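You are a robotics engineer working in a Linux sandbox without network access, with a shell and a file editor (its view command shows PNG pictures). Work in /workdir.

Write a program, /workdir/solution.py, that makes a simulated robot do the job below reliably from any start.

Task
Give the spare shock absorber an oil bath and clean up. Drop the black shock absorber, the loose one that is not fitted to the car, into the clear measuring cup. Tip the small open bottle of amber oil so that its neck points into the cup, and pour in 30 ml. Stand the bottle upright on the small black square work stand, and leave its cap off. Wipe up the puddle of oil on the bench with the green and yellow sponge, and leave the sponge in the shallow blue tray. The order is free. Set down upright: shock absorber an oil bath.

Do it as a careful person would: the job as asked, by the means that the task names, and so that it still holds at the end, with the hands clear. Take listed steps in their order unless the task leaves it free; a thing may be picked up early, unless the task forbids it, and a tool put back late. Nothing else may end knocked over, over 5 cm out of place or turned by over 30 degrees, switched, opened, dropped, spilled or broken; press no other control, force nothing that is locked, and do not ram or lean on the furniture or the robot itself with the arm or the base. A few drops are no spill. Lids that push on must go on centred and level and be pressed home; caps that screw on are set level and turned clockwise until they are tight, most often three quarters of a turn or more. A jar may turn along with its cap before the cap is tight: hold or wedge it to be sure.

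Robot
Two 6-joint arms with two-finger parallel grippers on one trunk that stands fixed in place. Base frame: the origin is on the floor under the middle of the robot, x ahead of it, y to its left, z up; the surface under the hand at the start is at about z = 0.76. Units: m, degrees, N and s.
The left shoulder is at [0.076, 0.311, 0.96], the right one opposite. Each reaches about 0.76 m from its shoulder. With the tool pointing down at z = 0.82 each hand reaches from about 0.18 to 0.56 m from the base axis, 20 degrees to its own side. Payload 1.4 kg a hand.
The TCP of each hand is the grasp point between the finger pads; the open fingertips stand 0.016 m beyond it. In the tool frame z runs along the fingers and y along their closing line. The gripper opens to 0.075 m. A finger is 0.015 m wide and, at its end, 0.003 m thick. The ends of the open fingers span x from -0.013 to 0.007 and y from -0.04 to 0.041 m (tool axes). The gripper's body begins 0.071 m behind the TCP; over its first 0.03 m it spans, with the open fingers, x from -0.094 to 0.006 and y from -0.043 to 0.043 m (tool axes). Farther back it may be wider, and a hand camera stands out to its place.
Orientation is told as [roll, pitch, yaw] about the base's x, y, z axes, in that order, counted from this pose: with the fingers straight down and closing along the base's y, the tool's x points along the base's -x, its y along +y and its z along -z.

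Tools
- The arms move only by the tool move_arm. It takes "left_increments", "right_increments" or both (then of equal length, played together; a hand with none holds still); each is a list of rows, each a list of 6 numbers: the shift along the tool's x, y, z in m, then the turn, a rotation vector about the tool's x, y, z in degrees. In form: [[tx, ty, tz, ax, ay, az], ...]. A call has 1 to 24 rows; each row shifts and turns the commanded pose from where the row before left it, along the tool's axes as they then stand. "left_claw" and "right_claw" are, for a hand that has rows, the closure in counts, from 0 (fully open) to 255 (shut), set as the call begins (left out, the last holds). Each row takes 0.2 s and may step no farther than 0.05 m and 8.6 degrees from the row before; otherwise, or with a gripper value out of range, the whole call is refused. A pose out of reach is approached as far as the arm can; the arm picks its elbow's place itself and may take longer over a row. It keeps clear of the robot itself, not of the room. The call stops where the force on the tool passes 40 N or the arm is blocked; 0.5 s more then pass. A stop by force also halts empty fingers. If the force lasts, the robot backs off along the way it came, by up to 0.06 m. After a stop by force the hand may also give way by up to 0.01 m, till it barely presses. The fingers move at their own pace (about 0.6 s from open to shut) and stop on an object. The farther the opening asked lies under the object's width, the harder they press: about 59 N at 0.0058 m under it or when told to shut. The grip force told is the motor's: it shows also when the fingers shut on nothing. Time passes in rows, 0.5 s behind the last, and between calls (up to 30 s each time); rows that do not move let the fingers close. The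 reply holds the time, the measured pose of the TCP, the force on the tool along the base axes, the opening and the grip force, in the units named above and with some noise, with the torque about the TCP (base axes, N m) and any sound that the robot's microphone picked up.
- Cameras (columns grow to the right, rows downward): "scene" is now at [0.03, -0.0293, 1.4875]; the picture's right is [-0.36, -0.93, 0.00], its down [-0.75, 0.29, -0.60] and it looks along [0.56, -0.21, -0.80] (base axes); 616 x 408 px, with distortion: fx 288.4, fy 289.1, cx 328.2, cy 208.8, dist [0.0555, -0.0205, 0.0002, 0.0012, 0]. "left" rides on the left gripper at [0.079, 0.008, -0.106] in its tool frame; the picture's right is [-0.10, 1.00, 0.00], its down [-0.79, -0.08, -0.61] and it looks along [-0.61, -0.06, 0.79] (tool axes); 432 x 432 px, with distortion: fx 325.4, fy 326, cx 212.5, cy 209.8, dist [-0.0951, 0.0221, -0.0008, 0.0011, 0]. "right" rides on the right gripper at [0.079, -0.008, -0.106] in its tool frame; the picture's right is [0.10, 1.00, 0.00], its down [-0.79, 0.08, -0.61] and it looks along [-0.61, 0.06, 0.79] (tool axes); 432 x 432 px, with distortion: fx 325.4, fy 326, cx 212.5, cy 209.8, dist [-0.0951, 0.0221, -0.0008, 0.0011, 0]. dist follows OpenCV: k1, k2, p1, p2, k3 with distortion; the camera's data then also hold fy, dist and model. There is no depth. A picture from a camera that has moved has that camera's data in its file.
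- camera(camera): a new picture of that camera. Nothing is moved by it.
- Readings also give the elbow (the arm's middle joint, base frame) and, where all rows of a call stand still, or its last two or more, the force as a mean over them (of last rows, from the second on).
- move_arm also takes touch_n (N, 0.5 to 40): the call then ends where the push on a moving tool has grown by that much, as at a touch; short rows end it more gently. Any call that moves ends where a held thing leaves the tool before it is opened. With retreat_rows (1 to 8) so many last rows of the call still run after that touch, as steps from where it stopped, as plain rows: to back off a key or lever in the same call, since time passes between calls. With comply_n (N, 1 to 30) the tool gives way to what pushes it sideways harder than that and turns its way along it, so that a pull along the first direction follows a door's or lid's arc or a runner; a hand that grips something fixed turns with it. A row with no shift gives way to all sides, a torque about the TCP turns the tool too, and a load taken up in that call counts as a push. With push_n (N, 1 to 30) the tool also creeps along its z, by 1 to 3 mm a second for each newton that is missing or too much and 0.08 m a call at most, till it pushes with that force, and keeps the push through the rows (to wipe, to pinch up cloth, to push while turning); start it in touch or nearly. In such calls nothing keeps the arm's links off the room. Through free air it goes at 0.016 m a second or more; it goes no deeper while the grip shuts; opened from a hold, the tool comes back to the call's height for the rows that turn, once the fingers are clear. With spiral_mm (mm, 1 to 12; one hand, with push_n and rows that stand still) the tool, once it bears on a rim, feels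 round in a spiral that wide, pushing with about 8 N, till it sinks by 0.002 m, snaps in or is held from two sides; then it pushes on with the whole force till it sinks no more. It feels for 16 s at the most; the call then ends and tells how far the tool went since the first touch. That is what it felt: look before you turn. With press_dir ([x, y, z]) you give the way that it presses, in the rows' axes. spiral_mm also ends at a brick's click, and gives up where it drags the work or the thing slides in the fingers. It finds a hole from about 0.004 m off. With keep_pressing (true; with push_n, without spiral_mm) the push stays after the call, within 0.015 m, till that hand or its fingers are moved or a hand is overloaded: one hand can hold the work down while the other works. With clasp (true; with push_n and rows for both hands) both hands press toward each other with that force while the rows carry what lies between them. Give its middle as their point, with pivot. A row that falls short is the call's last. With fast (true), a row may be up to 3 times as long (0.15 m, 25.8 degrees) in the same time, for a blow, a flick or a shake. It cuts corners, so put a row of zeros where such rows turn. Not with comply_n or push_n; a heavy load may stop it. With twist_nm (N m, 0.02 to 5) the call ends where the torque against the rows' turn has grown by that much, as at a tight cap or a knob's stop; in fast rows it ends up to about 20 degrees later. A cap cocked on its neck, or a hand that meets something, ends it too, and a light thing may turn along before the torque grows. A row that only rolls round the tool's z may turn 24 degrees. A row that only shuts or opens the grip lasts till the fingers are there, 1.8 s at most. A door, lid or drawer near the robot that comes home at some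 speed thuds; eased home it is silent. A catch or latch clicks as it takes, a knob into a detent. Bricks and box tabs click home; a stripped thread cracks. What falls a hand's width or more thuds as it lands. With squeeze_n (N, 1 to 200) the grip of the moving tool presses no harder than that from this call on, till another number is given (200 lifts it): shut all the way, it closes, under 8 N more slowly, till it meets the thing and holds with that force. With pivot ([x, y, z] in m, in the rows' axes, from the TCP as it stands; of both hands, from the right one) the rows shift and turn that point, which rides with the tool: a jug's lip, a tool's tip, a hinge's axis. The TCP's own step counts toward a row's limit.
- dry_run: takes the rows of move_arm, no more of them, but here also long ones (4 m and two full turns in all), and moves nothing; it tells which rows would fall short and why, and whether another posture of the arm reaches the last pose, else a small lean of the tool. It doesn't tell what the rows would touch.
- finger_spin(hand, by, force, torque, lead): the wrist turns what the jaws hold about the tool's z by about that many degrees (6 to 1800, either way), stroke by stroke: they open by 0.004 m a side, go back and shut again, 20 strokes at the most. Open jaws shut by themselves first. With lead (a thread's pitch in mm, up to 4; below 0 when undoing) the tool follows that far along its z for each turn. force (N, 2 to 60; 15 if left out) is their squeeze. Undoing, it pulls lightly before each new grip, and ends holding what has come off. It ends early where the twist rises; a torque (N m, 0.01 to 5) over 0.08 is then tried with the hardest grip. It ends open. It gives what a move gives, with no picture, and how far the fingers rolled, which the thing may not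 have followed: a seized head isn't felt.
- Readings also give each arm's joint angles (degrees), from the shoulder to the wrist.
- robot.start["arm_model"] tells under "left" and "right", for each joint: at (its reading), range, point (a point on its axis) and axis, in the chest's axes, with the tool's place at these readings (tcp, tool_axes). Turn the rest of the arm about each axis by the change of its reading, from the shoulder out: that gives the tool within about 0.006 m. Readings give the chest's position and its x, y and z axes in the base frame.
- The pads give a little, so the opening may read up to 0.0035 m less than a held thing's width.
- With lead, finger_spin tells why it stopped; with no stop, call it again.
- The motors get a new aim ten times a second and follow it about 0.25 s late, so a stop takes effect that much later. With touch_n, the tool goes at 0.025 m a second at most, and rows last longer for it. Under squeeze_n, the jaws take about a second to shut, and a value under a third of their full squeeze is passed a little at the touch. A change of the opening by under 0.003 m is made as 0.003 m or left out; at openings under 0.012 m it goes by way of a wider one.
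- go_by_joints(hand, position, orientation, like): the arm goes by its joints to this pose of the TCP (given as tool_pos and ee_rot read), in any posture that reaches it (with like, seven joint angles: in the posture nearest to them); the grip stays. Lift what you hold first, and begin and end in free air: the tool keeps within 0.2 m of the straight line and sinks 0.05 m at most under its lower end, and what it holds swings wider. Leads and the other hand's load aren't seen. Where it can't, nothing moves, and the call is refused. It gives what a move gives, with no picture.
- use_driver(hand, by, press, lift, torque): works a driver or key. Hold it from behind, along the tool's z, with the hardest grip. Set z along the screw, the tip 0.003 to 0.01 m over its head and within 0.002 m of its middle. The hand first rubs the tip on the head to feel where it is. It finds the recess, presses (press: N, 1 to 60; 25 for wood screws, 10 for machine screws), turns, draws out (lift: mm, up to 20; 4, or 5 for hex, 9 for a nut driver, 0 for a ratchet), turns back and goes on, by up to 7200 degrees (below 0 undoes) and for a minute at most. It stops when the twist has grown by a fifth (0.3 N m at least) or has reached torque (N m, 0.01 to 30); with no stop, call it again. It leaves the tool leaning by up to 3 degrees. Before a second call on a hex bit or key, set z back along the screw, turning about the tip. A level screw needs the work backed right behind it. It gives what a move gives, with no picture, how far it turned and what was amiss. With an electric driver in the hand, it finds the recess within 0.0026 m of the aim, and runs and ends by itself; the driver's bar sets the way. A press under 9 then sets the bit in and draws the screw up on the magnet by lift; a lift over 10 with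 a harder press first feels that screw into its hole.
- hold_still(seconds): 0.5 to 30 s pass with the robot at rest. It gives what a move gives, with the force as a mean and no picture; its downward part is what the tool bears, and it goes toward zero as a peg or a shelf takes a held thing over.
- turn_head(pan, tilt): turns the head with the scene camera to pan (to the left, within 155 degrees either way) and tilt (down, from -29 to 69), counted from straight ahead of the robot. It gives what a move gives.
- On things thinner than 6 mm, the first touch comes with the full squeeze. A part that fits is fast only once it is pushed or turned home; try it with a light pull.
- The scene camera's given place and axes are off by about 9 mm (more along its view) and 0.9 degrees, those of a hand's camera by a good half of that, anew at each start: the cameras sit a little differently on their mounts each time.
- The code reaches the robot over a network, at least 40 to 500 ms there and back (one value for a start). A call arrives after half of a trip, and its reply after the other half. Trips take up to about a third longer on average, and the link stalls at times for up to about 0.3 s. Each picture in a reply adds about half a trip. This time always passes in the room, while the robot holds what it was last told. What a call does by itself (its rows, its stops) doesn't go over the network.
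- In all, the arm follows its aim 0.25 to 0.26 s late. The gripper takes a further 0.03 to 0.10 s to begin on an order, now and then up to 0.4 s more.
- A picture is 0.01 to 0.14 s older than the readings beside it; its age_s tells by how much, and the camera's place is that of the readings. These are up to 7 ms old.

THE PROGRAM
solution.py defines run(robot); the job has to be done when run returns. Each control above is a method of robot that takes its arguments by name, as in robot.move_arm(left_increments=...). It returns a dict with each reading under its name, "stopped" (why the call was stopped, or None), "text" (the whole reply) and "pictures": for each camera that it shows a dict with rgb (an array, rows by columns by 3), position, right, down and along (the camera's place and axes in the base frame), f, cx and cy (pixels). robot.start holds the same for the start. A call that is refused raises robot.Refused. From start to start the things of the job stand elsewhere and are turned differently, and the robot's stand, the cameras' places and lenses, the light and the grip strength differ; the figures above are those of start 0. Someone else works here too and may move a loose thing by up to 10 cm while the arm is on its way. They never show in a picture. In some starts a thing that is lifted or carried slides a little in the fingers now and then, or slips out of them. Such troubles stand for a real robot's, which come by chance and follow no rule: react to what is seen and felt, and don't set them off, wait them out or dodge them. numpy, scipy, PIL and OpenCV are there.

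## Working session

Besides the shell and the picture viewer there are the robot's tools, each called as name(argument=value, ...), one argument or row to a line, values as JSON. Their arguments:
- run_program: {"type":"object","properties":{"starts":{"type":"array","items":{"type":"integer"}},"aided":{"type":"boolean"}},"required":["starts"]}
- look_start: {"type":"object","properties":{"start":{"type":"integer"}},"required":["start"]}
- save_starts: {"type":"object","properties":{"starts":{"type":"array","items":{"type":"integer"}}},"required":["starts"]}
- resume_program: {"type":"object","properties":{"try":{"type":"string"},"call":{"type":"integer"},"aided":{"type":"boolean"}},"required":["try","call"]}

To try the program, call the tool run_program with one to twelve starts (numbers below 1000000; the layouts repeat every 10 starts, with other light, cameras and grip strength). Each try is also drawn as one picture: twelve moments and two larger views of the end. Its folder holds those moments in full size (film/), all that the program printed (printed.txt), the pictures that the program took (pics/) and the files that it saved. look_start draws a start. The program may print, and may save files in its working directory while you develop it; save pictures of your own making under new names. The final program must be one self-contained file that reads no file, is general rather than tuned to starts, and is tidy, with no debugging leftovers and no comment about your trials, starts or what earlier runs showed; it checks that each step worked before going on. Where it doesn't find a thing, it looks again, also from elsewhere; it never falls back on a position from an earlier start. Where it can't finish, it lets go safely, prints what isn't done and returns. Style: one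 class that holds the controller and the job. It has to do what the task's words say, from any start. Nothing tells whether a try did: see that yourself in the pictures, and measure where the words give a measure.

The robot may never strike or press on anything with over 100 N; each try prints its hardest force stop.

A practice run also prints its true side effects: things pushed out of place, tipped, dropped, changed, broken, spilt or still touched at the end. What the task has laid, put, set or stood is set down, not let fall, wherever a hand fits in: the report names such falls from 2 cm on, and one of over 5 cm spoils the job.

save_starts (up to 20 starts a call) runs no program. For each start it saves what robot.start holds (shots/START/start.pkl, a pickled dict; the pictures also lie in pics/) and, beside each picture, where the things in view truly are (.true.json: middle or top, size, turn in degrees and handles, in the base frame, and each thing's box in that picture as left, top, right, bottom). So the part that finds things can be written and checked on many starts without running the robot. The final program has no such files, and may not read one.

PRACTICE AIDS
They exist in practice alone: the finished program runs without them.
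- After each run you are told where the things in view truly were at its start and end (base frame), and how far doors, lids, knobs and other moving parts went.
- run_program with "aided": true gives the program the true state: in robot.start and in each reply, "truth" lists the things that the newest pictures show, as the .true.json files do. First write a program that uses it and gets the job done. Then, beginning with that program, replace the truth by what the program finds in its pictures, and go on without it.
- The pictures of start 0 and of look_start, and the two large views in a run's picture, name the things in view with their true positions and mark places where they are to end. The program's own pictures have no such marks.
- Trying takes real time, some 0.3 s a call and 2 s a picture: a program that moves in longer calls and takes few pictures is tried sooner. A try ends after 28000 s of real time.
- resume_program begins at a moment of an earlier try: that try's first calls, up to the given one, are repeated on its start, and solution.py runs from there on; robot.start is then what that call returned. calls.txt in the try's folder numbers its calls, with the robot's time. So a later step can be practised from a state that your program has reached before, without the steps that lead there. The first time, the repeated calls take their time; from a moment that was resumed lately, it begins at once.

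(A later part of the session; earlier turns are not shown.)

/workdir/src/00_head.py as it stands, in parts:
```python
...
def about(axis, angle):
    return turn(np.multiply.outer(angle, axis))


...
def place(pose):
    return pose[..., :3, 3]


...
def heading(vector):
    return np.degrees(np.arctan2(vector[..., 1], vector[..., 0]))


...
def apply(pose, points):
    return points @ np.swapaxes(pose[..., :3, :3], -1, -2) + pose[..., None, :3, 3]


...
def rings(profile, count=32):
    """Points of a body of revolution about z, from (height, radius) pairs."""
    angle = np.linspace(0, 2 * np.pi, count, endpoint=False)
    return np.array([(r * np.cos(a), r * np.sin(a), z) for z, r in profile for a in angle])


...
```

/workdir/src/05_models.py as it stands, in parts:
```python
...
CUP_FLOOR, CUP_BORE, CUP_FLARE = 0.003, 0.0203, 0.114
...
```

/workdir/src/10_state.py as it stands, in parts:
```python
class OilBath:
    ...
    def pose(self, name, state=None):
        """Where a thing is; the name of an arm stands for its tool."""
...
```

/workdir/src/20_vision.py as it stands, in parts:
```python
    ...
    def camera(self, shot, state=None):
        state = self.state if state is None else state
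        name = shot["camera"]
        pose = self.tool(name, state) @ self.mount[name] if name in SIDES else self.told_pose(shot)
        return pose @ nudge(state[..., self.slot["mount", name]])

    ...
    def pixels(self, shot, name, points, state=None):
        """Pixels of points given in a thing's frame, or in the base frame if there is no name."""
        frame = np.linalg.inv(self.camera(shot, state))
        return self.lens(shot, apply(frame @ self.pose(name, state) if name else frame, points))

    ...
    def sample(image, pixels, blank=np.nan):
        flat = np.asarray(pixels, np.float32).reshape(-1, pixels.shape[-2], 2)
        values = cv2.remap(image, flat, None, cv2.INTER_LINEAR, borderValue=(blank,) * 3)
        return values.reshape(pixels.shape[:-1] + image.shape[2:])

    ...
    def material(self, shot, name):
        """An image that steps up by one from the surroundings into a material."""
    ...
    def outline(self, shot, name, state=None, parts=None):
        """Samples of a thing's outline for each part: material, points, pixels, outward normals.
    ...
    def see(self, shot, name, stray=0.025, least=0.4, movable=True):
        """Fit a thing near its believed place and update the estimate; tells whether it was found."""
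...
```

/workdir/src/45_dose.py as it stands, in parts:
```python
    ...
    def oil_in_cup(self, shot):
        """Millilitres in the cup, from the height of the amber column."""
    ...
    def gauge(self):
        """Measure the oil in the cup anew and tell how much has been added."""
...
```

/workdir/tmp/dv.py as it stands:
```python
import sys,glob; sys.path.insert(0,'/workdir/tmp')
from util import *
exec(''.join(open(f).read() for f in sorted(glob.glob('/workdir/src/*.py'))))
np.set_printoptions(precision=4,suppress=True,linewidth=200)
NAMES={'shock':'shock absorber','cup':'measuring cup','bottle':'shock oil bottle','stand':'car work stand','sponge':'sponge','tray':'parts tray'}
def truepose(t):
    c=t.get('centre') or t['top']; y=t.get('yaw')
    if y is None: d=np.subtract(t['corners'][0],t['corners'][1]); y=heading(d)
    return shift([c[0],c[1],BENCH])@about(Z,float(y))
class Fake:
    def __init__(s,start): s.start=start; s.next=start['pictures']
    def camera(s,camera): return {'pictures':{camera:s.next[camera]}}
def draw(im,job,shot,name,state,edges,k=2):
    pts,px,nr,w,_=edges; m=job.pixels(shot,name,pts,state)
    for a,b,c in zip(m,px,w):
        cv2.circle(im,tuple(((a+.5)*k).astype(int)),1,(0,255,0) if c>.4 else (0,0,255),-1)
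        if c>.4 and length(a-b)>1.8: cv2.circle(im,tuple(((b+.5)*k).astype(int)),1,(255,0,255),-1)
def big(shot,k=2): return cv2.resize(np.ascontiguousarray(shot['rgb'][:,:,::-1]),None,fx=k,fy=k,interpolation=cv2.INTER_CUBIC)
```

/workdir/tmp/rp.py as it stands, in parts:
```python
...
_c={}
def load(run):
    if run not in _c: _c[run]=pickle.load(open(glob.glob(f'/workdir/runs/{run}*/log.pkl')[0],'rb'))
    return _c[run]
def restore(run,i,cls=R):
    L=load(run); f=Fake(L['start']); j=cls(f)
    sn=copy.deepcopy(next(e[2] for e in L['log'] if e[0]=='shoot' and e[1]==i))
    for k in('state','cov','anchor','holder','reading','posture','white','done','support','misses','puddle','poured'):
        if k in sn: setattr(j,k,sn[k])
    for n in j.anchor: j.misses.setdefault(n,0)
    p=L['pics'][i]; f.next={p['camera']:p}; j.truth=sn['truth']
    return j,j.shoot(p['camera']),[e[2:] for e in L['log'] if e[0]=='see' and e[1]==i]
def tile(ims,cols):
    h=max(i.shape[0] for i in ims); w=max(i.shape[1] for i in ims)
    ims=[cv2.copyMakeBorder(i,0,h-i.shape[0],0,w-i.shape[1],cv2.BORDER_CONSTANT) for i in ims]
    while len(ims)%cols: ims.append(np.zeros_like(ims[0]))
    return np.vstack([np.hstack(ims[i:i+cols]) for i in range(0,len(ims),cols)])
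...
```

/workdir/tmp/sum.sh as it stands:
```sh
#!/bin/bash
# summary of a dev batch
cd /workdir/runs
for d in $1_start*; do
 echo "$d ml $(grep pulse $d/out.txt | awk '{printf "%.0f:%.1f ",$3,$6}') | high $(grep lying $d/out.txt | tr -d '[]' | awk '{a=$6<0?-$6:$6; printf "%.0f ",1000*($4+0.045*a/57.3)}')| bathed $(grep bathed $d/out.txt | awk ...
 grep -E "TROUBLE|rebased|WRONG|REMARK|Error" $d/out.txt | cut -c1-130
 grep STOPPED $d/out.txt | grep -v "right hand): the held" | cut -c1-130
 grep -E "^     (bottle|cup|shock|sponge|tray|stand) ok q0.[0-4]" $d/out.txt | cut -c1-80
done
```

run_program(
  starts=[70,71,72,73,74,75,76,77,78,79,84,85],
  aided=true,
)

```text
start 70: the program ran to its end; ended at 255 s after 141 calls; force stops 0; side effects: none; picture: runs/020_start70/film.png
truly, at the start (base frame, m): shock absorber middle [0.368, 0.114, 0.768], turned 28.0 degrees; measuring cup middle [0.504, 0.145, 0.79], turned 62.0 degrees; shock oil bottle middle [0.584, -0.058, 0.814], turned -125.0 degrees; car work stand top [0.62, 0.1, 0.81], turned 180.0 degrees; sponge middle [0.422, -0.133, 0.776]; parts tray middle [0.564, -0.188, 0.77], turned 76.0 degrees; car work stand middle [0.62, 0.1, 0.785], turned -90.0 degrees
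truly, at the end (base frame, m): shock absorber middle [0.512, 0.141, 0.793], turned 172.0 degrees; measuring cup middle [0.504, 0.145, 0.79], turned 62.0 degrees; shock oil bottle middle [0.621, 0.1, 0.864], turned -79.0 degrees; car work stand top [0.62, 0.1, 0.81], turned 180.0 degrees; sponge middle [0.567, -0.193, 0.78]; parts tray middle [0.565, -0.192, 0.77], turned 76.0 degrees
truly, parts that move: front left car wheel turns from 0 (shut) to 360 (open) degrees: -0 at the start, -0 to -0 on the way, -0 at the end; left steering hub turns from -18 (shut) to 18 (open) degrees: -0 at the start, -0 to -0 on the way, -0 at the end; front suspension arm turns from 0 (shut) to 6 (open) degrees: -0 at the start, -0 to -0 on the way, -0 at the end; front suspension arm turns from 0 (shut) to 6 (open) degrees: -0 at the start, -0 to -0 on the way, -0 at the end; right steering hub turns from -18 (shut) to 18 (open) degrees: -0 at the start, -0 to -0 on the way, -0 at the end; front right car wheel turns from 0 (shut) to 360 (open) degrees: -0 at the start, -0 to -0 on the way, -0 at the end; kitchen scale tare button slides from 0 (shut) to 2 (open) mm: -0 at the start, -0 to -0 on the way, -0 at the end; charger mode dial turns from 0 (shut) to 120 (open) degrees: 0 at the start, 0 to 0 on the way, 0 at the end

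start 71: the program ran to its end; ended at 265 s after 133 calls; force stops 0; side effects: none; picture: runs/020_start71/film.png
truly, at the start (base frame, m): shock absorber middle [0.545, 0.268, 0.768], turned -149.0 degrees; measuring cup middle [0.442, 0.188, 0.79], turned 85.0 degrees; shock oil bottle middle [0.62, 0.008, 0.814], turned 174.0 degrees; car work stand top [0.67, 0.15, 0.81], turned -180.0 degrees; sponge middle [0.434, -0.069, 0.776]; parts tray middle [0.593, -0.101, 0.77], turned -51.0 degrees; solder reel middle [0.715, -0.456, 0.772], turned -90.0 degrees; battery pack middle [0.705, -0.12, 0.771], turned -94.0 degrees; electric motor middle [0.805, -0.33, 0.787], turned -90.0 degrees; electric motor middle [0.805, -0.27, 0.787], turned -90.0 degrees; battery pack middle [0.775, -0.11, 0.771], turned -87.0 degrees
truly, at the end (base frame, m): shock absorber middle [0.443, 0.185, 0.788], turned 98.0 degrees; measuring cup middle [0.442, 0.187, 0.79], turned 85.0 degrees; shock oil bottle middle [0.668, 0.146, 0.864], turned -174.0 degrees; car work stand top [0.67, 0.15, 0.81], turned 180.0 degrees; sponge middle [0.591, -0.096, 0.78]; parts tray middle [0.589, -0.097, 0.77], turned -52.0 degrees
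truly, parts that move: front left car wheel turns from 0 (shut) to 360 (open) degrees: -0 at the start, -0 to -0 on the way, -0 at the end; front suspension arm turns from 0 (shut) to 6 (open) degrees: -0 at the start, -0 to -0 on the way, -0 at the end; front suspension arm turns from 0 (shut) to 6 (open) degrees: -0 at the start, -0 to -0 on the way, -0 at the end; front right car wheel turns from 0 (shut) to 360 (open) degrees: -0 at the start, -0 to -0 on the way, -0 at the end; right steering hub turns from -18 (shut) to 18 (open) degrees: -0 at the start, -0 to -0 on the way, -0 at the end; left steering hub turns from -18 (shut) to 18 (open) degrees: -0 at the start, -0 to -0 on the way, -0 at the end; charger mode dial turns from 0 (shut) to 120 (open) degrees: 0 at the start, 0 to 0 on the way, 0 at the end; front suspension arm turns from 0 (shut) to 6 (open) degrees: -0 at the start, -0 to -0 on the way, -0 at the end

start 72: the program ran to its end; ended at 245 s after 144 calls; force stops 0; side effects: none; picture: runs/020_start72/film.png
truly, at the start (base frame, m): shock absorber middle [0.506, 0.197, 0.768], turned -7.0 degrees; measuring cup middle [0.558, 0.275, 0.79], turned 0.0 degrees; shock oil bottle middle [0.575, -0.028, 0.814], turned 178.0 degrees; car work stand top [0.67, 0.1, 0.81], turned 180.0 degrees; sponge middle [0.421, -0.134, 0.776]; parts tray middle [0.549, -0.167, 0.77], turned -51.0 degrees; motor wire middle [0.701, -0.412, 0.762], turned -80.0 degrees; battery pack middle [0.705, -0.17, 0.771], turned -94.0 degrees; battery pack middle [0.775, -0.16, 0.771], turned -87.0 degrees; electric motor middle [0.805, -0.32, 0.787], turned -90.0 degrees; electric motor middle [0.805, -0.38, 0.787], turned -90.0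 degrees; oil bottle cap middle [0.71, -0.02, 0.768], turned -90.0 degrees
truly, at the end (base frame, m): shock absorber middle [0.557, 0.271, 0.788], turned -63.0 degrees; measuring cup middle [0.557, 0.274, 0.79], turned -1.0 degrees; shock oil bottle middle [0.672, 0.098, 0.864], turned -165.0 degrees; car work stand top [0.67, 0.1, 0.81], turned 180.0 degrees; sponge middle [0.548, -0.161, 0.78]; parts tray middle [0.546, -0.162, 0.77], turned -52.0 degrees
truly, parts that move: front left car wheel turns from 0 (shut) to 360 (open) degrees: -0 at the start, -0 to -0 on the way, -0 at the end; left steering hub turns from -18 (shut) to 18 (open) degrees: -0 at the start, -0 to -0 on the way, -0 at the end; front suspension arm turns from 0 (shut) to 6 (open) degrees: -0 at the start, -0 to -0 on the way, -0 at the end; front suspension arm turns from 0 (shut) to 6 (open) degrees: -0 at the start, -0 to -0 on the way, -0 at the end; front right car wheel turns from 0 (shut) to 360 (open) degrees: -0 at the start, -0 to -0 on the way, -0 at the end; right steering hub turns from -18 (shut) to 18 (open) degrees: -0 at the start, -0 to -0 on the way, -0 at the end; kitchen scale tare button slides from 0 (shut) to 2 (open) mm: -0 at the start, -0 to -0 on the way, -0 at the end; charger mode dial turns from 0 (shut) to 120 (open) degrees: 0 at the start, 0 to 0 on the way, 0 at the end

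start 73: the program ran to its end; ended at 297 s after 151 calls; force stops 0; side effects: none; picture: runs/020_start73/film.png
truly, at the start (base frame, m): shock absorber middle [0.381, 0.145, 0.768], turned 108.0 degrees; measuring cup middle [0.497, 0.216, 0.79], turned -168.0 degrees; shock oil bottle middle [0.521, 0.111, 0.814], turned -24.0 degrees; car work stand top [0.62, 0.1, 0.81], turned 180.0 degrees; sponge middle [0.428, -0.181, 0.776]; parts tray middle [0.555, -0.15, 0.77], turned -167.0 degrees; battery pack middle [0.655, -0.17, 0.771], turned -94.0 degrees; motor wire middle [0.686, -0.412, 0.762], turned -90.0 degrees; solder reel middle [0.665, -0.506, 0.772], turned -90.0 degrees; electric motor middle [0.755, -0.32, 0.787], turned -90.0 degrees; battery pack middle [0.725, -0.16, 0.771], turned -87.0 degrees; electric motor middle [0.755, -0.38, 0.787], turned -90.0 degrees; oil bottle cap middle [0.66, -0.02, 0.768], turned -90.0 degrees; car work stand middle [0.62, 0.1, 0.785], turned -90.0 degrees; charger mode dial middle [0.831, -0.235, 0.81], turned to 0.0 degrees (shut 0.0, open 120.0)
truly, at the end (base frame, m): shock absorber middle [0.501, 0.209, 0.791], turned -47.0 degrees; measuring cup middle [0.497, 0.216, 0.79], turned -168.0 degrees; shock oil bottle middle [0.521, 0.111, 0.814], turned -24.0 degrees; car work stand top [0.62, 0.1, 0.81], turned 180.0 degrees; sponge middle [0.553, -0.147, 0.781]; parts tray middle [0.553, -0.148, 0.77], turned -168.0 degrees
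truly, parts that move: charger mode dial turns from 0 (shut) to 120 (open) degrees: 0 at the start, 0 to 0 on the way, 0 at the end; front left car wheel turns from 0 (shut) to 360 (open) degrees: -0 at the start, -0 to -0 on the way, -0 at the end; front suspension arm turns from 0 (shut) to 6 (open) degrees: -0 at the start, -0 to -0 on the way, -0 at the end; left steering hub turns from -18 (shut) to 18 (open) degrees: -0 at the start, -0 to -0 on the way, -0 at the end; front suspension arm turns from 0 (shut) to 6 (open) degrees: -0 at the start, -0 to -0 on the way, -0 at the end; right steering hub turns from -18 (shut) to 18 (open) degrees: -0 at the start, -0 to -0 on the way, -0 at the end; front right car wheel turns from 0 (shut) to 360 (open) degrees: -0 at the start, -0 to -0 on the way, -0 at the end; charger start key slides from 0 (shut) to 2 (open) mm: -0 at the start, -0 to -0 on the way, -0 at the end
pour: the bottle has been moved
pour: the bottle is not where it was expected
pour: there is no free way to take the bottle
pour: the bottle is not where it was expected
pour: there is no free way to take the bottle
pour: there is no free way to take the bottle
stand_bottle: there is no free way to take the bottle
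stand_bottle: the bottle has been moved
stand_bottle: there is no free way to take the bottle
stand_bottle: the bottle has been moved
stand_bottle: the bottle has been moved
stand_bottle: the bottle has been moved
Not done: the cup does not hold 30 ml of oil.
Not done: the bottle is not on the work stand.

start 74: the program ran to its end; ended at 422 s after 227 calls; force stops 0; side effects: none; picture: runs/020_start74/film.png
truly, at the start (base frame, m): shock absorber middle [0.467, 0.166, 0.768], turned 20.0 degrees; measuring cup middle [0.585, 0.138, 0.79], turned -154.0 degrees; shock oil bottle middle [0.64, -0.057, 0.814], turned -15.0 degrees; car work stand top [0.72, 0.05, 0.81], turned 180.0 degrees; sponge middle [0.466, -0.14, 0.776]; parts tray middle [0.621, -0.187, 0.77], turned 110.0 degrees
truly, at the end (base frame, m): shock absorber middle [0.583, 0.141, 0.788], turned 150.0 degrees; measuring cup middle [0.585, 0.138, 0.79], turned -154.0 degrees; shock oil bottle middle [0.707, 0.055, 0.864], turned 14.0 degrees; car work stand top [0.72, 0.05, 0.81], turned 180.0 degrees; sponge middle [0.619, -0.196, 0.78]; parts tray middle [0.618, -0.197, 0.77], turned 112.0 degrees
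truly, parts that move: front left car wheel turns from 0 (shut) to 360 (open) degrees: -0 at the start, -0 to -0 on the way, -0 at the end; front suspension arm turns from 0 (shut) to 6 (open) degrees: -0 at the start, -0 to -0 on the way, -0 at the end; front suspension arm turns from 0 (shut) to 6 (open) degrees: -0 at the start, -0 to -0 on the way, -0 at the end; front right car wheel turns from 0 (shut) to 360 (open) degrees: -0 at the start, -0 to -0 on the way, -0 at the end; right steering hub turns from -18 (shut) to 18 (open) degrees: -0 at the start, -0 to -0 on the way, -0 at the end; left steering hub turns from -18 (shut) to 18 (open) degrees: -0 at the start, -0 to -0 on the way, -0 at the end; charger mode dial turns from 0 (shut) to 120 (open) degrees: 0 at the start, 0 to 0 on the way, 0 at the end; front suspension arm turns from 0 (shut) to 6 (open) degrees: -0 at the start, -0 to -0 on the way, -0 at the end
stand_bottle: the stand is not where it was expected
stand_bottle: the stand is not where it was expected
bathe_shock: the shock absorber is not to be seen in the cup
bathe_shock: there is no free way to take the shock
bathe_shock: there is no free way to take the shock
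bathe_shock: there is no free way to take the shock
bathe_shock: there is no free way to take the shock
bathe_shock: there is no free way to take the shock
Not done: the shock absorber is not in the cup.

start 75: the program ran to its end; ended at 284 s after 158 calls; force stops 0; side effects: none; picture: runs/020_start75/film.png
truly, at the start (base frame, m): shock absorber middle [0.473, 0.273, 0.768], turned -126.0 degrees; measuring cup middle [0.614, 0.314, 0.79], turned 127.0 degrees; shock oil bottle middle [0.655, 0.027, 0.814], turned -92.0 degrees; car work stand top [0.72, 0.15, 0.81], turned 180.0 degrees; sponge middle [0.547, -0.027, 0.776]; parts tray middle [0.632, -0.148, 0.77], turned 164.0 degrees; motor wire middle [0.751, -0.362, 0.762], turned -80.0 degrees; solder reel middle [0.765, -0.456, 0.772], turned -90.0 degrees; motor wire middle [0.786, -0.362, 0.762], turned -90.0 degrees; battery pack middle [0.755, -0.12, 0.771], turned -94.0 degrees
truly, at the end (base frame, m): shock absorber middle [0.616, 0.313, 0.788], turned -15.0 degrees; measuring cup middle [0.614, 0.314, 0.79], turned 127.0 degrees; shock oil bottle middle [0.721, 0.149, 0.864], turned -87.0 degrees; car work stand top [0.72, 0.15, 0.81], turned -180.0 degrees; sponge middle [0.642, -0.138, 0.78]; parts tray middle [0.642, -0.14, 0.77], turned 161.0 degrees
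truly, parts that move: front left car wheel turns from 0 (shut) to 360 (open) degrees: -0 at the start, -0 to -0 on the way, -0 at the end; front suspension arm turns from 0 (shut) to 6 (open) degrees: -0 at the start, -0 to -0 on the way, -0 at the end; front suspension arm turns from 0 (shut) to 6 (open) degrees: -0 at the start, -0 to -0 on the way, -0 at the end; front right car wheel turns from 0 (shut) to 360 (open) degrees: -0 at the start, -0 to -0 on the way, -0 at the end; right steering hub turns from -18 (shut) to 18 (open) degrees: -0 at the start, -0 to -0 on the way, -0 at the end; kitchen scale tare button slides from 0 (shut) to 2 (open) mm: -0 at the start, -0 to -0 on the way, -0 at the end; left steering hub turns from -18 (shut) to 18 (open) degrees: -0 at the start, -0 to -0 on the way, -0 at the end; charger mode dial turns from 0 (shut) to 120 (open) degrees: 0 at the start, 0 to 0 on the way, 0 at the end
seat_sponge: the sponge still rests on the rim

start 76: the program ran to its end; ended at 234 s after 138 calls; force stops 0; side effects: none; picture: runs/020_start76/film.png
truly, at the start (base frame, m): shock absorber middle [0.466, 0.08, 0.768], turned -9.0 degrees; measuring cup middle [0.569, 0.163, 0.79], turned 62.0 degrees; shock oil bottle middle [0.652, -0.041, 0.814], turned 143.0 degrees; car work stand top [0.72, 0.05, 0.81], turned 180.0 degrees; sponge middle [0.482, -0.202, 0.776]; parts tray middle [0.653, -0.199, 0.77], turned 38.0 degrees
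truly, at the end (base frame, m): shock absorber middle [0.572, 0.159, 0.788], turned -57.0 degrees; measuring cup middle [0.57, 0.161, 0.79], turned 62.0 degrees; shock oil bottle middle [0.705, 0.054, 0.864], turned 178.0 degrees; car work stand top [0.72, 0.05, 0.81], turned -180.0 degrees; sponge middle [0.662, -0.2, 0.78]; parts tray middle [0.66, -0.199, 0.77], turned 40.0 degrees
truly, parts that move: front left car wheel turns from 0 (shut) to 360 (open) degrees: -0 at the start, -0 to -0 on the way, -0 at the end; front suspension arm turns from 0 (shut) to 6 (open) degrees: -0 at the start, -0 to -0 on the way, -0 at the end; front suspension arm turns from 0 (shut) to 6 (open) degrees: -0 at the start, -0 to -0 on the way, -0 at the end; right steering hub turns from -18 (shut) to 18 (open) degrees: -0 at the start, -0 to -0 on the way, -0 at the end; front right car wheel turns from 0 (shut) to 360 (open) degrees: -0 at the start, -0 to -0 on the way, -0 at the end; left steering hub turns from -18 (shut) to 18 (open) degrees: -0 at the start, -0 to -0 on the way, -0 at the end; charger mode dial turns from 0 (shut) to 120 (open) degrees: 0 at the start, 0 to 0 on the way, 0 at the end; motor shaft turns from 0 (shut) to 360 (open) degrees: 0 at the start, 0 to 0 on the way, 0 at the end

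start 77: the program ran to its end; ended at 270 s after 144 calls; force stops 0; side effects: none; picture: runs/020_start77/film.png
truly, at the start (base frame, m): shock absorber middle [0.379, 0.201, 0.768], turned 53.0 degrees; measuring cup middle [0.49, 0.159, 0.79], turned -122.0 degrees; shock oil bottle middle [0.508, -0.114, 0.814], turned -109.0 degrees; car work stand top [0.62, 0.1, 0.81], turned 180.0 degrees; sponge middle [0.389, -0.087, 0.776]; parts tray middle [0.458, -0.22, 0.77], turned -108.0 degrees; battery pack middle [0.655, -0.17, 0.771], turned -94.0 degrees; solder reel middle [0.665, -0.506, 0.772], turned -90.0 degrees; electric motor middle [0.755, -0.32, 0.787], turned -90.0 degrees; battery pack middle [0.725, -0.16, 0.771], turned -87.0 degrees; electric motor middle [0.755, -0.38, 0.787], turned -90.0 degrees; oil bottle cap middle [0.66, -0.02, 0.768], turned -90.0 degrees; charger mode dial middle [0.831, -0.235, 0.81], turned to 0.0 degrees (shut 0.0, open 120.0)
truly, at the end (base frame, m): shock absorber middle [0.493, 0.147, 0.794], turned 151.0 degrees; measuring cup middle [0.49, 0.158, 0.79], turned -123.0 degrees; shock oil bottle middle [0.618, 0.097, 0.864], turned -54.0 degrees; car work stand top [0.62, 0.1, 0.81], turned 180.0 degrees; sponge middle [0.459, -0.224, 0.78]; parts tray middle [0.458, -0.224, 0.77], turned -107.0 degrees
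truly, parts that move: charger mode dial turns from 0 (shut) to 120 (open) degrees: 0 at the start, 0 to 0 on the way, 0 at the end; front left car wheel turns from 0 (shut) to 360 (open) degrees: -0 at the start, -0 to -0 on the way, -0 at the end; front suspension arm turns from 0 (shut) to 6 (open) degrees: -0 at the start, -0 to -0 on the way, -0 at the end; front suspension arm turns from 0 (shut) to 6 (open) degrees: -0 at the start, -0 to -0 on the way, -0 at the end; front right car wheel turns from 0 (shut) to 360 (open) degrees: -0 at the start, -0 to -0 on the way, -0 at the end; left steering hub turns from -18 (shut) to 18 (open) degrees: -0 at the start, -0 to -0 on the way, -0 at the end; front suspension arm turns from 0 (shut) to 6 (open) degrees: -0 at the start, -0 to -0 on the way, -0 at the end; right steering hub turns from -18 (shut) to 18 (open) degrees: -0 at the start, -0 to -0 on the way, -0 at the end

start 78: the program ran to its end; ended at 254 s after 134 calls; force stops 0; side effects: none; picture: runs/020_start78/film.png
truly, at the start (base frame, m): shock absorber middle [0.387, 0.299, 0.768], turned -100.0 degrees; measuring cup middle [0.494, 0.248, 0.79], turned -74.0 degrees; shock oil bottle middle [0.565, 0.025, 0.814], turned -147.0 degrees; car work stand top [0.62, 0.15, 0.81], turned 180.0 degrees; sponge middle [0.436, -0.04, 0.776]; parts tray middle [0.52, -0.2, 0.77], turned -157.0 degrees; motor wire middle [0.651, -0.362, 0.762], turned -80.0 degrees; motor wire middle [0.686, -0.362, 0.762], turned -90.0 degrees; solder reel middle [0.665, -0.456, 0.772], turned -90.0 degrees; battery pack middle [0.655, -0.12, 0.771], turned -94.0 degrees; electric motor middle [0.755, -0.33, 0.787], turned -90.0 degrees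; electric motor middle [0.755, -0.27, 0.787], turned -90.0 degrees; battery pack middle [0.725, -0.11, 0.771], turned -87.0 degrees; car work stand middle [0.62, 0.15, 0.785], turned -90.0 degrees; soldering iron middle [0.75, -0.488, 0.794], turned -90.0 degrees; white-rimmed spare wheel middle [0.66, -0.63, 0.774], turned -90.0 degrees
truly, at the end (base frame, m): shock absorber middle [0.495, 0.245, 0.788], turned -63.0 degrees; measuring cup middle [0.494, 0.247, 0.79], turned -74.0 degrees; shock oil bottle middle [0.62, 0.148, 0.864], turned -122.0 degrees; car work stand top [0.62, 0.15, 0.81], turned 180.0 degrees; sponge middle [0.518, -0.199, 0.781]; parts tray middle [0.518, -0.199, 0.77], turned -158.0 degrees
truly, parts that move: front left car wheel turns from 0 (shut) to 360 (open) degrees: -0 at the start, -0 to -0 on the way, -0 at the end; front suspension arm turns from 0 (shut) to 6 (open) degrees: -0 at the start, -0 to -0 on the way, -0 at the end; front suspension arm turns from 0 (shut) to 6 (open) degrees: -0 at the start, -0 to -0 on the way, -0 at the end; front right car wheel turns from 0 (shut) to 360 (open) degrees: -0 at the start, -0 to -0 on the way, -0 at the end; right steering hub turns from -18 (shut) to 18 (open) degrees: -0 at the start, -0 to -0 on the way, -0 at the end; left steering hub turns from -18 (shut) to 18 (open) degrees: -0 at the start, -0 to -0 on the way, -0 at the end; charger mode dial turns from 0 (shut) to 120 (open) degrees: 0 at the start, 0 to 0 on the way, 0 at the end; charger start key slides from 0 (shut) to 2 (open) mm: -0 at the start, -0 to -0 on the way, -0 at the end

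start 79: the program ran to its end; ended at 287 s after 147 calls; force stops 0; side effects: none; picture: runs/020_start79/film.png
truly, at the start (base frame, m): shock absorber middle [0.436, 0.103, 0.768], turned -36.0 degrees; measuring cup middle [0.537, 0.173, 0.79], turned 72.0 degrees; shock oil bottle middle [0.635, -0.054, 0.814], turned -162.0 degrees; car work stand top [0.67, 0.05, 0.81], turned 180.0 degrees; sponge middle [0.426, -0.165, 0.776]; parts tray middle [0.592, -0.305, 0.77], turned 67.0 degrees
truly, at the end (base frame, m): shock absorber middle [0.535, 0.173, 0.788], turned -78.0 degrees; measuring cup middle [0.536, 0.175, 0.79], turned 72.0 degrees; shock oil bottle middle [0.668, 0.052, 0.864], turned 176.0 degrees; car work stand top [0.67, 0.05, 0.81], turned -180.0 degrees; sponge middle [0.595, -0.308, 0.78]; parts tray middle [0.593, -0.307, 0.77], turned 68.0 degrees
truly, parts that move: front left car wheel turns from 0 (shut) to 360 (open) degrees: -0 at the start, -0 to -0 on the way, -0 at the end; front suspension arm turns from 0 (shut) to 6 (open) degrees: -0 at the start, -0 to -0 on the way, -0 at the end; front suspension arm turns from 0 (shut) to 6 (open) degrees: -0 at the start, -0 to -0 on the way, -0 at the end; front right car wheel turns from 0 (shut) to 360 (open) degrees: -0 at the start, -0 to -0 on the way, -0 at the end; right steering hub turns from -18 (shut) to 18 (open) degrees: -0 at the start, -0 to -0 on the way, -0 at the end; left steering hub turns from -18 (shut) to 18 (open) degrees: -0 at the start, -0 to -0 on the way, -0 at the end; charger mode dial turns from 0 (shut) to 120 (open) degrees: 0 at the start, 0 to 0 on the way, 0 at the end; motor shaft turns from 0 (shut) to 360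 (open) degrees: 0 at the start, 0 to 0 on the way, 0 at the end

start 84: the program ran to its end; ended at 233 s after 138 calls; force stops 0; side effects: none; picture: runs/020_start84/film.png
truly, at the start (base frame, m): shock absorber middle [0.467, 0.166, 0.768], turned 20.0 degrees; measuring cup middle [0.585, 0.138, 0.79], turned -154.0 degrees; shock oil bottle middle [0.64, -0.057, 0.814], turned -15.0 degrees; car work stand top [0.72, 0.05, 0.81], turned 180.0 degrees; sponge middle [0.466, -0.14, 0.776]; parts tray middle [0.621, -0.187, 0.77], turned 110.0 degrees
truly, at the end (base frame, m): shock absorber middle [0.588, 0.135, 0.788], turned -40.0 degrees; measuring cup middle [0.586, 0.137, 0.79], turned -154.0 degrees; shock oil bottle middle [0.705, 0.054, 0.864], turned 14.0 degrees; car work stand top [0.72, 0.05, 0.81], turned 180.0 degrees; sponge middle [0.62, -0.199, 0.78]; parts tray middle [0.618, -0.199, 0.77], turned 110.0 degrees
truly, parts that move: front left car wheel turns from 0 (shut) to 360 (open) degrees: -0 at the start, -0 to -0 on the way, -0 at the end; front suspension arm turns from 0 (shut) to 6 (open) degrees: -0 at the start, -0 to -0 on the way, -0 at the end; front suspension arm turns from 0 (shut) to 6 (open) degrees: -0 at the start, -0 to -0 on the way, -0 at the end; front right car wheel turns from 0 (shut) to 360 (open) degrees: -0 at the start, -0 to -0 on the way, -0 at the end; right steering hub turns from -18 (shut) to 18 (open) degrees: -0 at the start, -0 to -0 on the way, -0 at the end; kitchen scale tare button slides from 0 (shut) to 2 (open) mm: -0 at the start, -0 to -0 on the way, -0 at the end; left steering hub turns from -18 (shut) to 18 (open) degrees: -0 at the start, -0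 to -0 on the way, -0 at the end; charger mode dial turns from 0 (shut) to 120 (open) degrees: 0 at the start, 0 to 0 on the way, 0 at the end

start 85: the program ran to its end; ended at 260 s after 156 calls; force stops 0; side effects: none; picture: runs/020_start85/film.png
truly, at the start (base frame, m): shock absorber middle [0.473, 0.273, 0.768], turned -126.0 degrees; measuring cup middle [0.614, 0.314, 0.79], turned 127.0 degrees; shock oil bottle middle [0.655, 0.027, 0.814], turned -92.0 degrees; car work stand top [0.72, 0.15, 0.81], turned 180.0 degrees; sponge middle [0.547, -0.027, 0.776]; parts tray middle [0.632, -0.148, 0.77], turned 164.0 degrees; battery pack middle [0.755, -0.12, 0.771], turned -94.0 degrees
truly, at the end (base frame, m): shock absorber middle [0.627, 0.308, 0.795], turned -154.0 degrees; measuring cup middle [0.614, 0.314, 0.79], turned 127.0 degrees; shock oil bottle middle [0.721, 0.151, 0.864], turned -83.0 degrees; car work stand top [0.72, 0.15, 0.81], turned 180.0 degrees; sponge middle [0.633, -0.139, 0.78]; parts tray middle [0.633, -0.141, 0.77], turned 163.0 degrees
truly, parts that move: front left car wheel turns from 0 (shut) to 360 (open) degrees: -0 at the start, -0 to -0 on the way, -0 at the end; front suspension arm turns from 0 (shut) to 6 (open) degrees: -0 at the start, -0 to -0 on the way, -0 at the end; front suspension arm turns from 0 (shut) to 6 (open) degrees: -0 at the start, -0 to -0 on the way, -0 at the end; front right car wheel turns from 0 (shut) to 360 (open) degrees: -0 at the start, -0 to -0 on the way, -0 at the end; right steering hub turns from -18 (shut) to 18 (open) degrees: -0 at the start, -0 to -0 on the way, -0 at the end; left steering hub turns from -18 (shut) to 18 (open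) degrees: -0 at the start, -0 to -0 on the way, -0 at the end; charger mode dial turns from 0 (shut) to 120 (open) degrees: 0 at the start, 0 to 0 on the way, 0 at the end; front suspension arm turns from 0 (shut) to 6 (open) degrees: -0 at the start, -0 to -0 on the way, -0 at the end
bathe_shock: the shock is not where it was expected
```

```bash
cd /workdir; tmp/sum.sh 020 | grep -v -E "no free way|has been moved"; grep -E "^#|bottle|==" runs/020_start73/out.txt | sed -n '1,14p;/== pour/,$p' | head -62; sed -n '/== stand_bottle/,$p' runs/020_start74/out.txt | grep -E "^#|stand|==|bathed" | head -42
```

```text
020_start70 ml 74:0.0 79:0.0 84:0.0 89:0.0 94:9.3 98:24.2 95:27.7 95:29.6  | high 18 20 7 | bathed 0.2014 
     shock ok q0.44 s0.67 u5.34 e(4 5 1)
020_start71 ml 74:0.0 79:0.0 84:0.0 89:4.9 95:16.7 96:29.9  | high 19 21 5 | bathed 0.2311 
     shock ok q0.45 s0.23 u1.14 e(-13 9 1)
020_start72 ml 74:0.0 78:0.0 83:0.0 88:3.3 95:16.4 96:29.2  | high 20 20 8 | bathed 0.1728 
020_start73 ml  | high 22 23 13 | bathed 0.2161 
  TROUBLE RuntimeError('the bottle is not where it was expected')
  TROUBLE RuntimeError('the bottle is not where it was expected')
     bottle ok q0.41 s0.74 u38.22 e(61 16 0)
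     bottle ok q0.44 s0.70 u50.12 e(61 19 0)
     bottle ok q0.42 s0.63 u27.35 e(60 18 0)
     bottle ok q0.47 s1.42 u117.00 e(23 -19 0)
     bottle ok q0.46 s1.16 u55.06 e(28 -19 0)
     bottle ok q0.43 s1.34 u105.74 e(23 -19 0)
020_start74 ml 74:0.0 79:0.0 84:0.0 89:5.2 95:18.9 95:30.1  | high 18 22 7 | bathed 0.0491 
  TROUBLE RuntimeError('the stand is not where it was expected')
  TROUBLE RuntimeError('the stand is not where it was expected')
  TROUBLE RuntimeError('the shock absorber is not to be seen in the cup')
  SEARCH WRONG shock False [0.583, 0.141, 0.788]
  SEARCH WRONG shock False [0.583, 0.141, 0.788]
  SEARCH WRONG shock False [0.583, 0.141, 0.788]
  SEARCH WRONG shock False [0.583, 0.141, 0.788]
  SEARCH WRONG shock False [0.583, 0.141, 0.788]
  SEARCH WRONG shock False [0.583, 0.141, 0.788]
  SEARCH WRONG shock False [0.583, 0.141, 0.788]
  SEARCH WRONG shock False [0.583, 0.141, 0.788]
  SEARCH WRONG shock False [0.583, 0.141, 0.788]
  SEARCH WRONG shock False [0.583, 0.141, 0.788]
  SEARCH WRONG shock False [0.583, 0.141, 0.788]
  SEARCH WRONG shock False [0.583, 0.141, 0.788]
  SEARCH WRONG shock False [0.583, 0.141, 0.788]
  SEARCH WRONG shock False [0.583, 0.141, 0.788]
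  SEARCH WRONG shock False [0.583, 0.141, 0.788]
  SEARCH WRONG shock False [0.583, 0.141, 0.788]
  SEARCH WRONG shock False [0.583, 0.141, 0.788]
  SEARCH WRONG shock False [0.583, 0.141, 0.788]
  SEARCH WRONG shock False [0.583, 0.141, 0.788]
  SEARCH WRONG shock False [0.583, 0.141, 0.788]
  SEARCH WRONG shock False [0.583, 0.141, 0.788]
  SEARCH WRONG shock False [0.583, 0.141, 0.788]
  SEARCH WRONG shock False [0.583, 0.141, 0.788]
  SEARCH WRONG shock False [0.583, 0.141, 0.788]
  SEARCH WRONG shock False [0.583, 0.141, 0.788]
  SEARCH WRONG shock False [0.583, 0.141, 0.788]
     shock ok q0.41 s0.56 u11.91 e(-1 5 -2)
     shock ok q0.40 s0.48 u6.81 e(-3 8 -4)
020_start75 ml 75:0.0 80:0.0 83:0.0 88:0.0 92:8.5 98:23.9 95:26.8 95:30.0  | high 19 22 21 21 8 | bathed 0.0985 
  TROUBLE RuntimeError('the sponge still rests on the rim')
020_start76 ml 74:0.0 78:0.0 83:0.0 88:3.6 95:15.1 97:27.9 93:30.4  | high 19 21 8 | bathed 0.1447 
     tray ok q0.37 s0.22 u0.25 e(13 7 0) y1
020_start77 ml 75:0.0 79:0.0 84:0.0 89:5.8 95:18.0 95:30.1  | high 19 21 8 | bathed 0.1911 
     shock ok q0.49 s0.13 u1.59 e(-6 2 -0)
     cup ok q0.46 s4.62 u3.08 e(-5 -1 0)
020_start78 ml 74:0.0 79:0.0 84:0.0 89:7.0 94:8.5 102:43.4  | high 18 21 16 | bathed 0.1401 
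020_start79 ml 74:0.0 78:0.0 83:0.0 88:2.4 95:14.8 97:27.9 93:28.5 94:30.3  | high 20 22 8 | bathed 0.1945 
     shock ok q0.47 s0.01 u1.88 e(-3 2 0) y-7
020_start84 ml 74:0.0 79:0.0 84:0.0 89:4.3 95:17.4 96:29.3  | high 19 22 7 | bathed 0.1077 
020_start85 ml 75:0.0 80:0.0 85:0.0 89:3.2 96:15.2 98:29.2  | high 19 22 8 | bathed 0.1385 
  TROUBLE RuntimeError('the shock is not where it was expected')
     cup ok q0.43 s0.26 u3.83 e(-6 -3 0)
     shock ok q0.46 s0.51 u14.75 e(-14 2 0)
== regroup 0.0
#0 scene t=9.2
  search bottle (0.68, array([0.5235, 0.1158])) (0.43, array([0.7379, 0.2027]))
     bottle ok q0.72 s0.03 u0.03 e(8 4 0)
== calibrate 9.2
#1 left t=14.6
     bottle NO q0.50 s7.78 e(8 4 0)
#2 left t=18.5
     bottle ok q0.94 s0.44 u1.77 e(3 0 0)
#3 left t=21.7
     bottle ok q0.76 s0.77 u2.05 e(2 2 0)
#4 right t=29.1
#5 right t=33.1
== wipe 33.1
== pour 123.6
#18 left t=127.8
     bottle ok q0.55 s1.82 u144.81 e(30 -21 0)
  TROUBLE RuntimeError('the bottle has been moved')
== regroup 127.8
#19 scene t=133.3
     bottle ok q0.66 s1.05 u55.10 e(44 6 0)
== pour 133.3
#20 left t=137.8
     bottle NO q0.40 s0.36 e(44 6 0)
  TROUBLE RuntimeError('the bottle is not where it was expected')
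== put_back left 137.8
== put_back right 137.8
== regroup 137.8
#21 scene t=143.5
     bottle ok q0.67 s0.00 u0.03 e(44 7 0)
== pour 143.5
#22 left t=147.9
     bottle ok q0.41 s0.74 u38.22 e(61 16 0)
  TROUBLE RuntimeError('there is no free way to take the bottle')
== regroup 147.9
#23 scene t=154.1
     bottle ok q0.66 s0.44 u15.70 e(43 7 0)
== pour 154.1
#24 left t=158.6
     bottle NO q0.39 s0.33 e(43 7 0)
  TROUBLE RuntimeError('the bottle is not where it was expected')
== put_back left 158.6
== put_back right 158.6
== regroup 158.6
#25 scene t=164.3
     bottle ok q0.64 s0.01 u0.04 e(44 7 0)
== pour 164.3
#26 left t=168.7
     bottle NO q0.39 s0.34 e(43 7 0)
  TROUBLE RuntimeError('there is no free way to take the bottle')
== regroup 168.7
#27 scene t=174.9
     bottle ok q0.65 s0.02 u0.45 e(42 8 0)
== pour 174.9
#28 left t=179.4
     bottle NO q0.36 s0.49 e(42 8 0)
  TROUBLE RuntimeError('there is no free way to take the bottle')
== put_back left 179.4
== put_back right 179.4
== regroup 179.4
#29 scene t=185.6
     bottle ok q0.69 s0.01 u0.06 e(43 8 0)
== stand_bottle 184.3
#36 left t=188.2
     stand NO  e(-2 7 0)
  TROUBLE RuntimeError('the stand is not where it was expected')
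== regroup 188.2
#37 scene t=194.6
     stand ok q0.81 s0.01 u0.03 e(-2 7 0)
== stand_bottle 194.6
#38 left t=199.9
     stand NO  e(-2 7 0)
  TROUBLE RuntimeError('the stand is not where it was expected')
== put_back left 199.9
== put_back right 212.2
== regroup 212.2
#39 scene t=220.5
     stand ok q0.81 s0.01 u0.02 e(-2 7 0)
== stand_bottle 220.5
#40 left t=225.9
     stand ok q0.73 s0.14 u1.24 e(-2 7 0)
#41 left t=229.0
#42 left t=231.5
#43 left t=239.3
#44 left t=242.7
     stand ok q0.56 s0.34 u1.06 e(-3 8 0)
#45 left t=247.5
#46 left t=254.7
== regroup 254.7
#47 scene t=263.0
== bathe_shock 263.0
#48 left t=266.9
#49 left t=270.7
#50 left t=277.6
#51 left t=280.8
#52 left t=283.1
#53 left t=293.1
  bathed 0.0491
== regroup 293.1
#54 scene t=300.4
#55 scene t=302.2
#56 scene t=304.6
#57 left t=308.9
#58 right t=317.9
```

```bash
cd /workdir/tmp; sed -n '/pour plan/,/== stand/p' ../runs/020_start78/out.txt | grep -v -E "stand|shock" | tail -22; cat > v4.py <<'EOF'
from rp import *
class V(R):
    lv=None
    def note(s,k,*a):
        if k=='level': s.lv=a
ims=[]
for spec in sys.argv[1].split('+'):
  run,idx=spec.split(':')
  for i in map(int,idx.split(',')):
    j,sh,_=restore(run,i,V); j.see(sh,'cup',.005,.3); ml=j.oil_in_cup(sh); K=5
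    a=cv2.resize((np.clip(j.material(sh,'bath'),0,1)[...,None]*(255,255,255)).astype(np.uint8),None,fx=K,fy=K); im=big(sh,K)
    if j.lv:
        d=j.lv[0]
        for p in j.outline(sh,'cup',parts=[('bath',rings([(CUP_FLOOR,CUP_BORE),(CUP_FLOOR+d,CUP_BORE+CUP_FLARE*d)]),(-1,1))])[0][0][2]+j.lv[1]:
            for x in (a,im): cv2.circle(x,tuple(((p+.5)*K).astype(int)),1,(0,0,255),-1)
    c=j.pixels(sh,'cup',np.array([[0,0,.03]]))[0]; im=np.vstack([cv2.getRectSubPix(x,(380,400),tuple((c+.5)*K)) for x in (im,a)]); cv2.putText(im,'%s %d %.1f'%(run,i,ml),(5,15),0,.5,(255,255,0),1); ims.append(im)
cv2.imwrite('a.png',tile(ims,min(5,len(ims))))
EOF
python v4.py 020_start78:29,31,33,35
```

```text
     bottle ok q0.87 s0.01 u0.01 e(0 2 3) t64/65
#29 right t=166.9
     cup ok q0.93 s0.04 u0.06 e(0 4 0)
  pulse 78.8855 83.8855 0 0.0 0.0
#30 left t=166.9
     bottle ok q0.84 s0.00 u0.00 e(0 2 2) t69/70
#31 right t=170.0
     cup ok q0.82 s0.12 u0.22 e(0 4 0)
  level 0.0061 [-0.2206 -0.7412] 0.9656 -0.0087
  pulse 83.8181 88.8181 0 7.0062 7.0062
#32 left t=170.0
     bottle ok q0.81 s0.00 u0.00 e(-1 2 2) t74/75
#33 right t=173.1
     cup ok q0.86 s0.08 u0.03 e(0 4 0)
  level 0.0072 [-0.2113 -1.1048] 0.8081 -0.1276
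  pulse 86.4215 94.4215 0 1.5305 8.5367
#34 left t=173.1
     bottle ok q0.77 s0.02 u0.01 e(0 1 2) t76/77
#35 right t=176.4
     cup ok q0.67 s0.06 u0.04 e(0 4 0)
  level 0.0295 [-0.3594 -2.0371] 0.9389 0.1578
  pulse 93.9114 101.9114 0 34.907 43.4437
```

View /workdir/tmp/a.png

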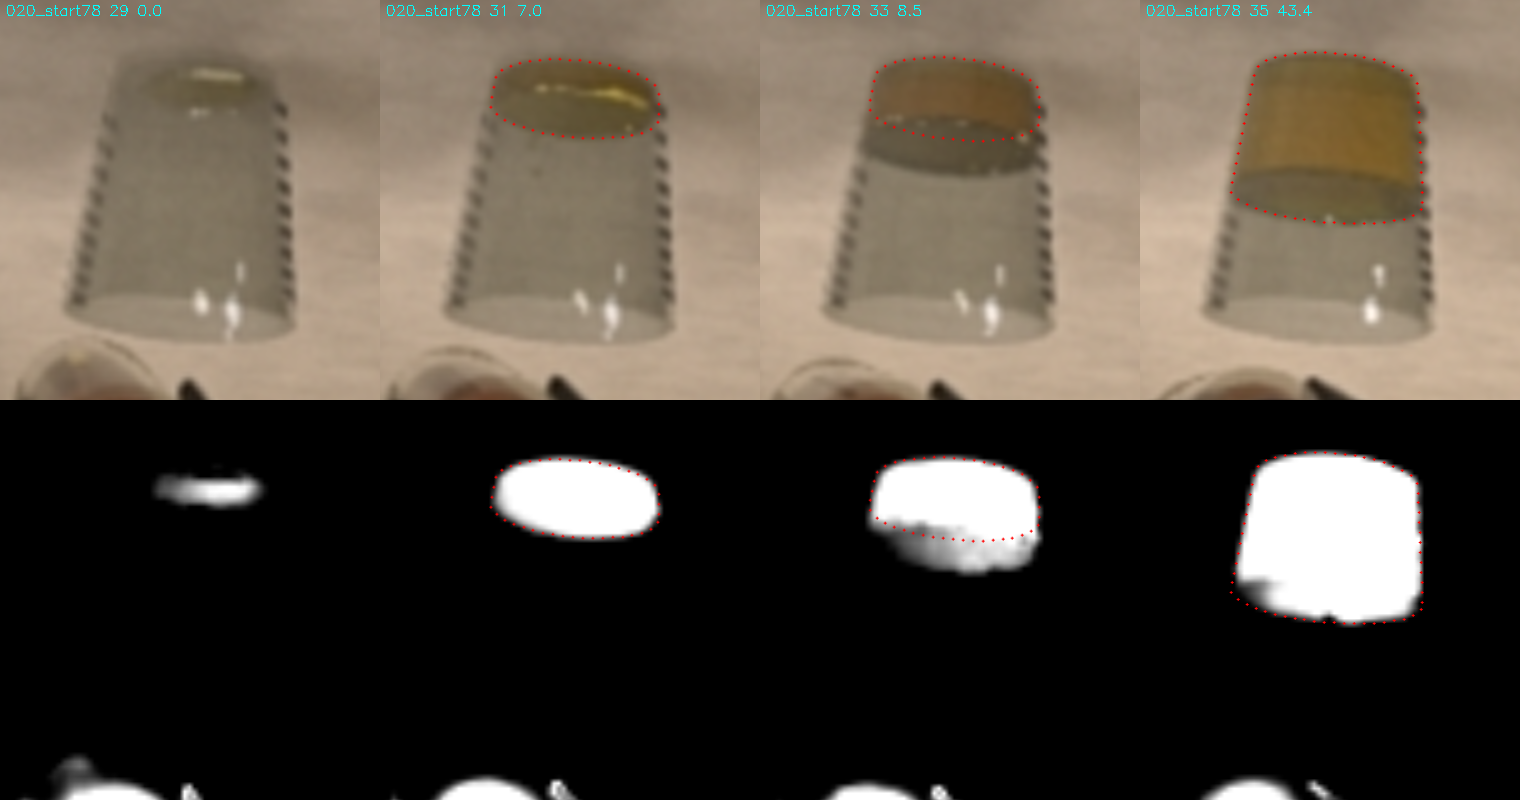

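```bash
cd /workdir/tmp; cat > gd.py <<'EOF'
"""cache all gauge pictures"""
from rp import *
import rp
D=[]
for f in sorted(glob.glob('/workdir/runs/0[12]*/log.pkl')):
    run=f.split('/')[-2]
    if run<'016': continue
    L=load(run)
    for e in L['log']:
        if e[0]=='shoot' and L['pics'][e[1]]['camera']=='right' and 'bottle' in e[2]['holder']:
            j,sh,_=restore(run,e[1]); j.see(sh,'cup',.005,.3); ml=j.oil_in_cup(sh)
            d={k:v for k,v in j.__dict__.items() if k not in('robot','last','shots','truth')}; sh={k:v for k,v in sh.items() if k!='materials'}; sh['colour']=sh['colour'].astype(np.float16)
            D.append((run,e[1],d,sh,ml))
    rp._c.clear()
pickle.dump(D,open('gauge.pkl','wb')); print(len(D))
EOF
python gd.py; cat > gs.py <<'EOF'
from rp import *
from scipy.optimize import brentq
np.set_printoptions(precision=2,suppress=True,linewidth=220)
def vol(d): t=CUP_BORE+CUP_FLARE*d; return 1e6*np.pi*d*(CUP_BORE**2+CUP_BORE*t+t*t)/3
def cases(cls=R):
    for run,i,d,sh,ml in pickle.load(open('/workdir/tmp/gauge.pkl','rb')):
        j=cls.__new__(cls); j.__dict__.update(d); sh=dict(sh,materials={},colour=sh['colour'].astype(np.float32)); yield run,i,j,sh,ml
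if __name__=='__main__':
  A=[];N=[]
  for run,i,j,sh,ml in cases():
    if (run,i)==('020_start78',33): ml=20
    d=brentq(lambda d:vol(d)-ml,-.001,.1); eye=place(np.linalg.inv(j.pose('cup'))@j.camera(sh)); F=about(Z,heading(eye)); c=cv2.GaussianBlur(sh['colour'],(0,0),.7)+.02
    def col(x,z,ys=np.linspace(-.012,.012,9)): 
        v=np.median(j.sample(c,j.pixels(sh,'cup',apply(F,np.c_[0*ys+x,ys,0*ys+z]))),0); return v.mean(),v[2]/v[0],v[2]/v[1]
    r=[*col(0,d+.002),*col(-.021,d+.008),*col(0,.046),*col(0,.02,np.array([-.032,-.03,.03,.032]))]
    (A if ml>6 else N).append(r) if ml>6 or ml==0 else 0
    if ml>6 and r[1]>.86: print(run,i,round(ml,1),np.array(r))
  print('surface | just above | upper | outside  (light,b/r,b/g)'); A=np.array(A); N=np.array(N); print(len(A)); print(np.percentile(A,[0,2,10,50,90,98,100],axis=0)); print('ratio surf/above',np.percentile(A[:,:3]/A[:,3:6],[0,2,10,50,90,98,100],axis=0).T,'surf/upper',np.percentile(A[:,:3]/A[:,6:9],[0,2,10,50,90,98,100],axis=0).T,'above/upper',np.percentile(A[:,3:6]/A[:,6:9],[0,2,10,50,90,98,100],axis=0).T,sep='\n'); print(len(N)); print(np.percentile(N,[0,10,50,90,100],axis=0))
EOF
python gs.py
```

```text
Traceback (most recent call last):
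  File "/workdir/tmp/gd.py", line 11, in <module>
    j,sh,_=restore(run,e[1]); j.see(sh,'cup',.005,.3); ml=j.oil_in_cup(sh)
                                                          ~~~~~~~~~~~~^^^^
  File "<string>", line 1000, in oil_in_cup
  File "<string>", line 519, in slide
ValueError: not enough values to unpack (expected 3, got 0)
Traceback (most recent call last):
  File "/workdir/tmp/gs.py", line 10, in <module>
    for run,i,j,sh,ml in cases():
                         ~~~~~^^
  File "/workdir/tmp/gs.py", line 6, in cases
    for run,i,d,sh,ml in pickle.load(open('/workdir/tmp/gauge.pkl','rb')):
                                     ~~~~^^^^^^^^^^^^^^^^^^^^^^^^^^^^^^^
FileNotFoundError: [Errno 2] No such file or directory: '/workdir/tmp/gauge.pkl'
```

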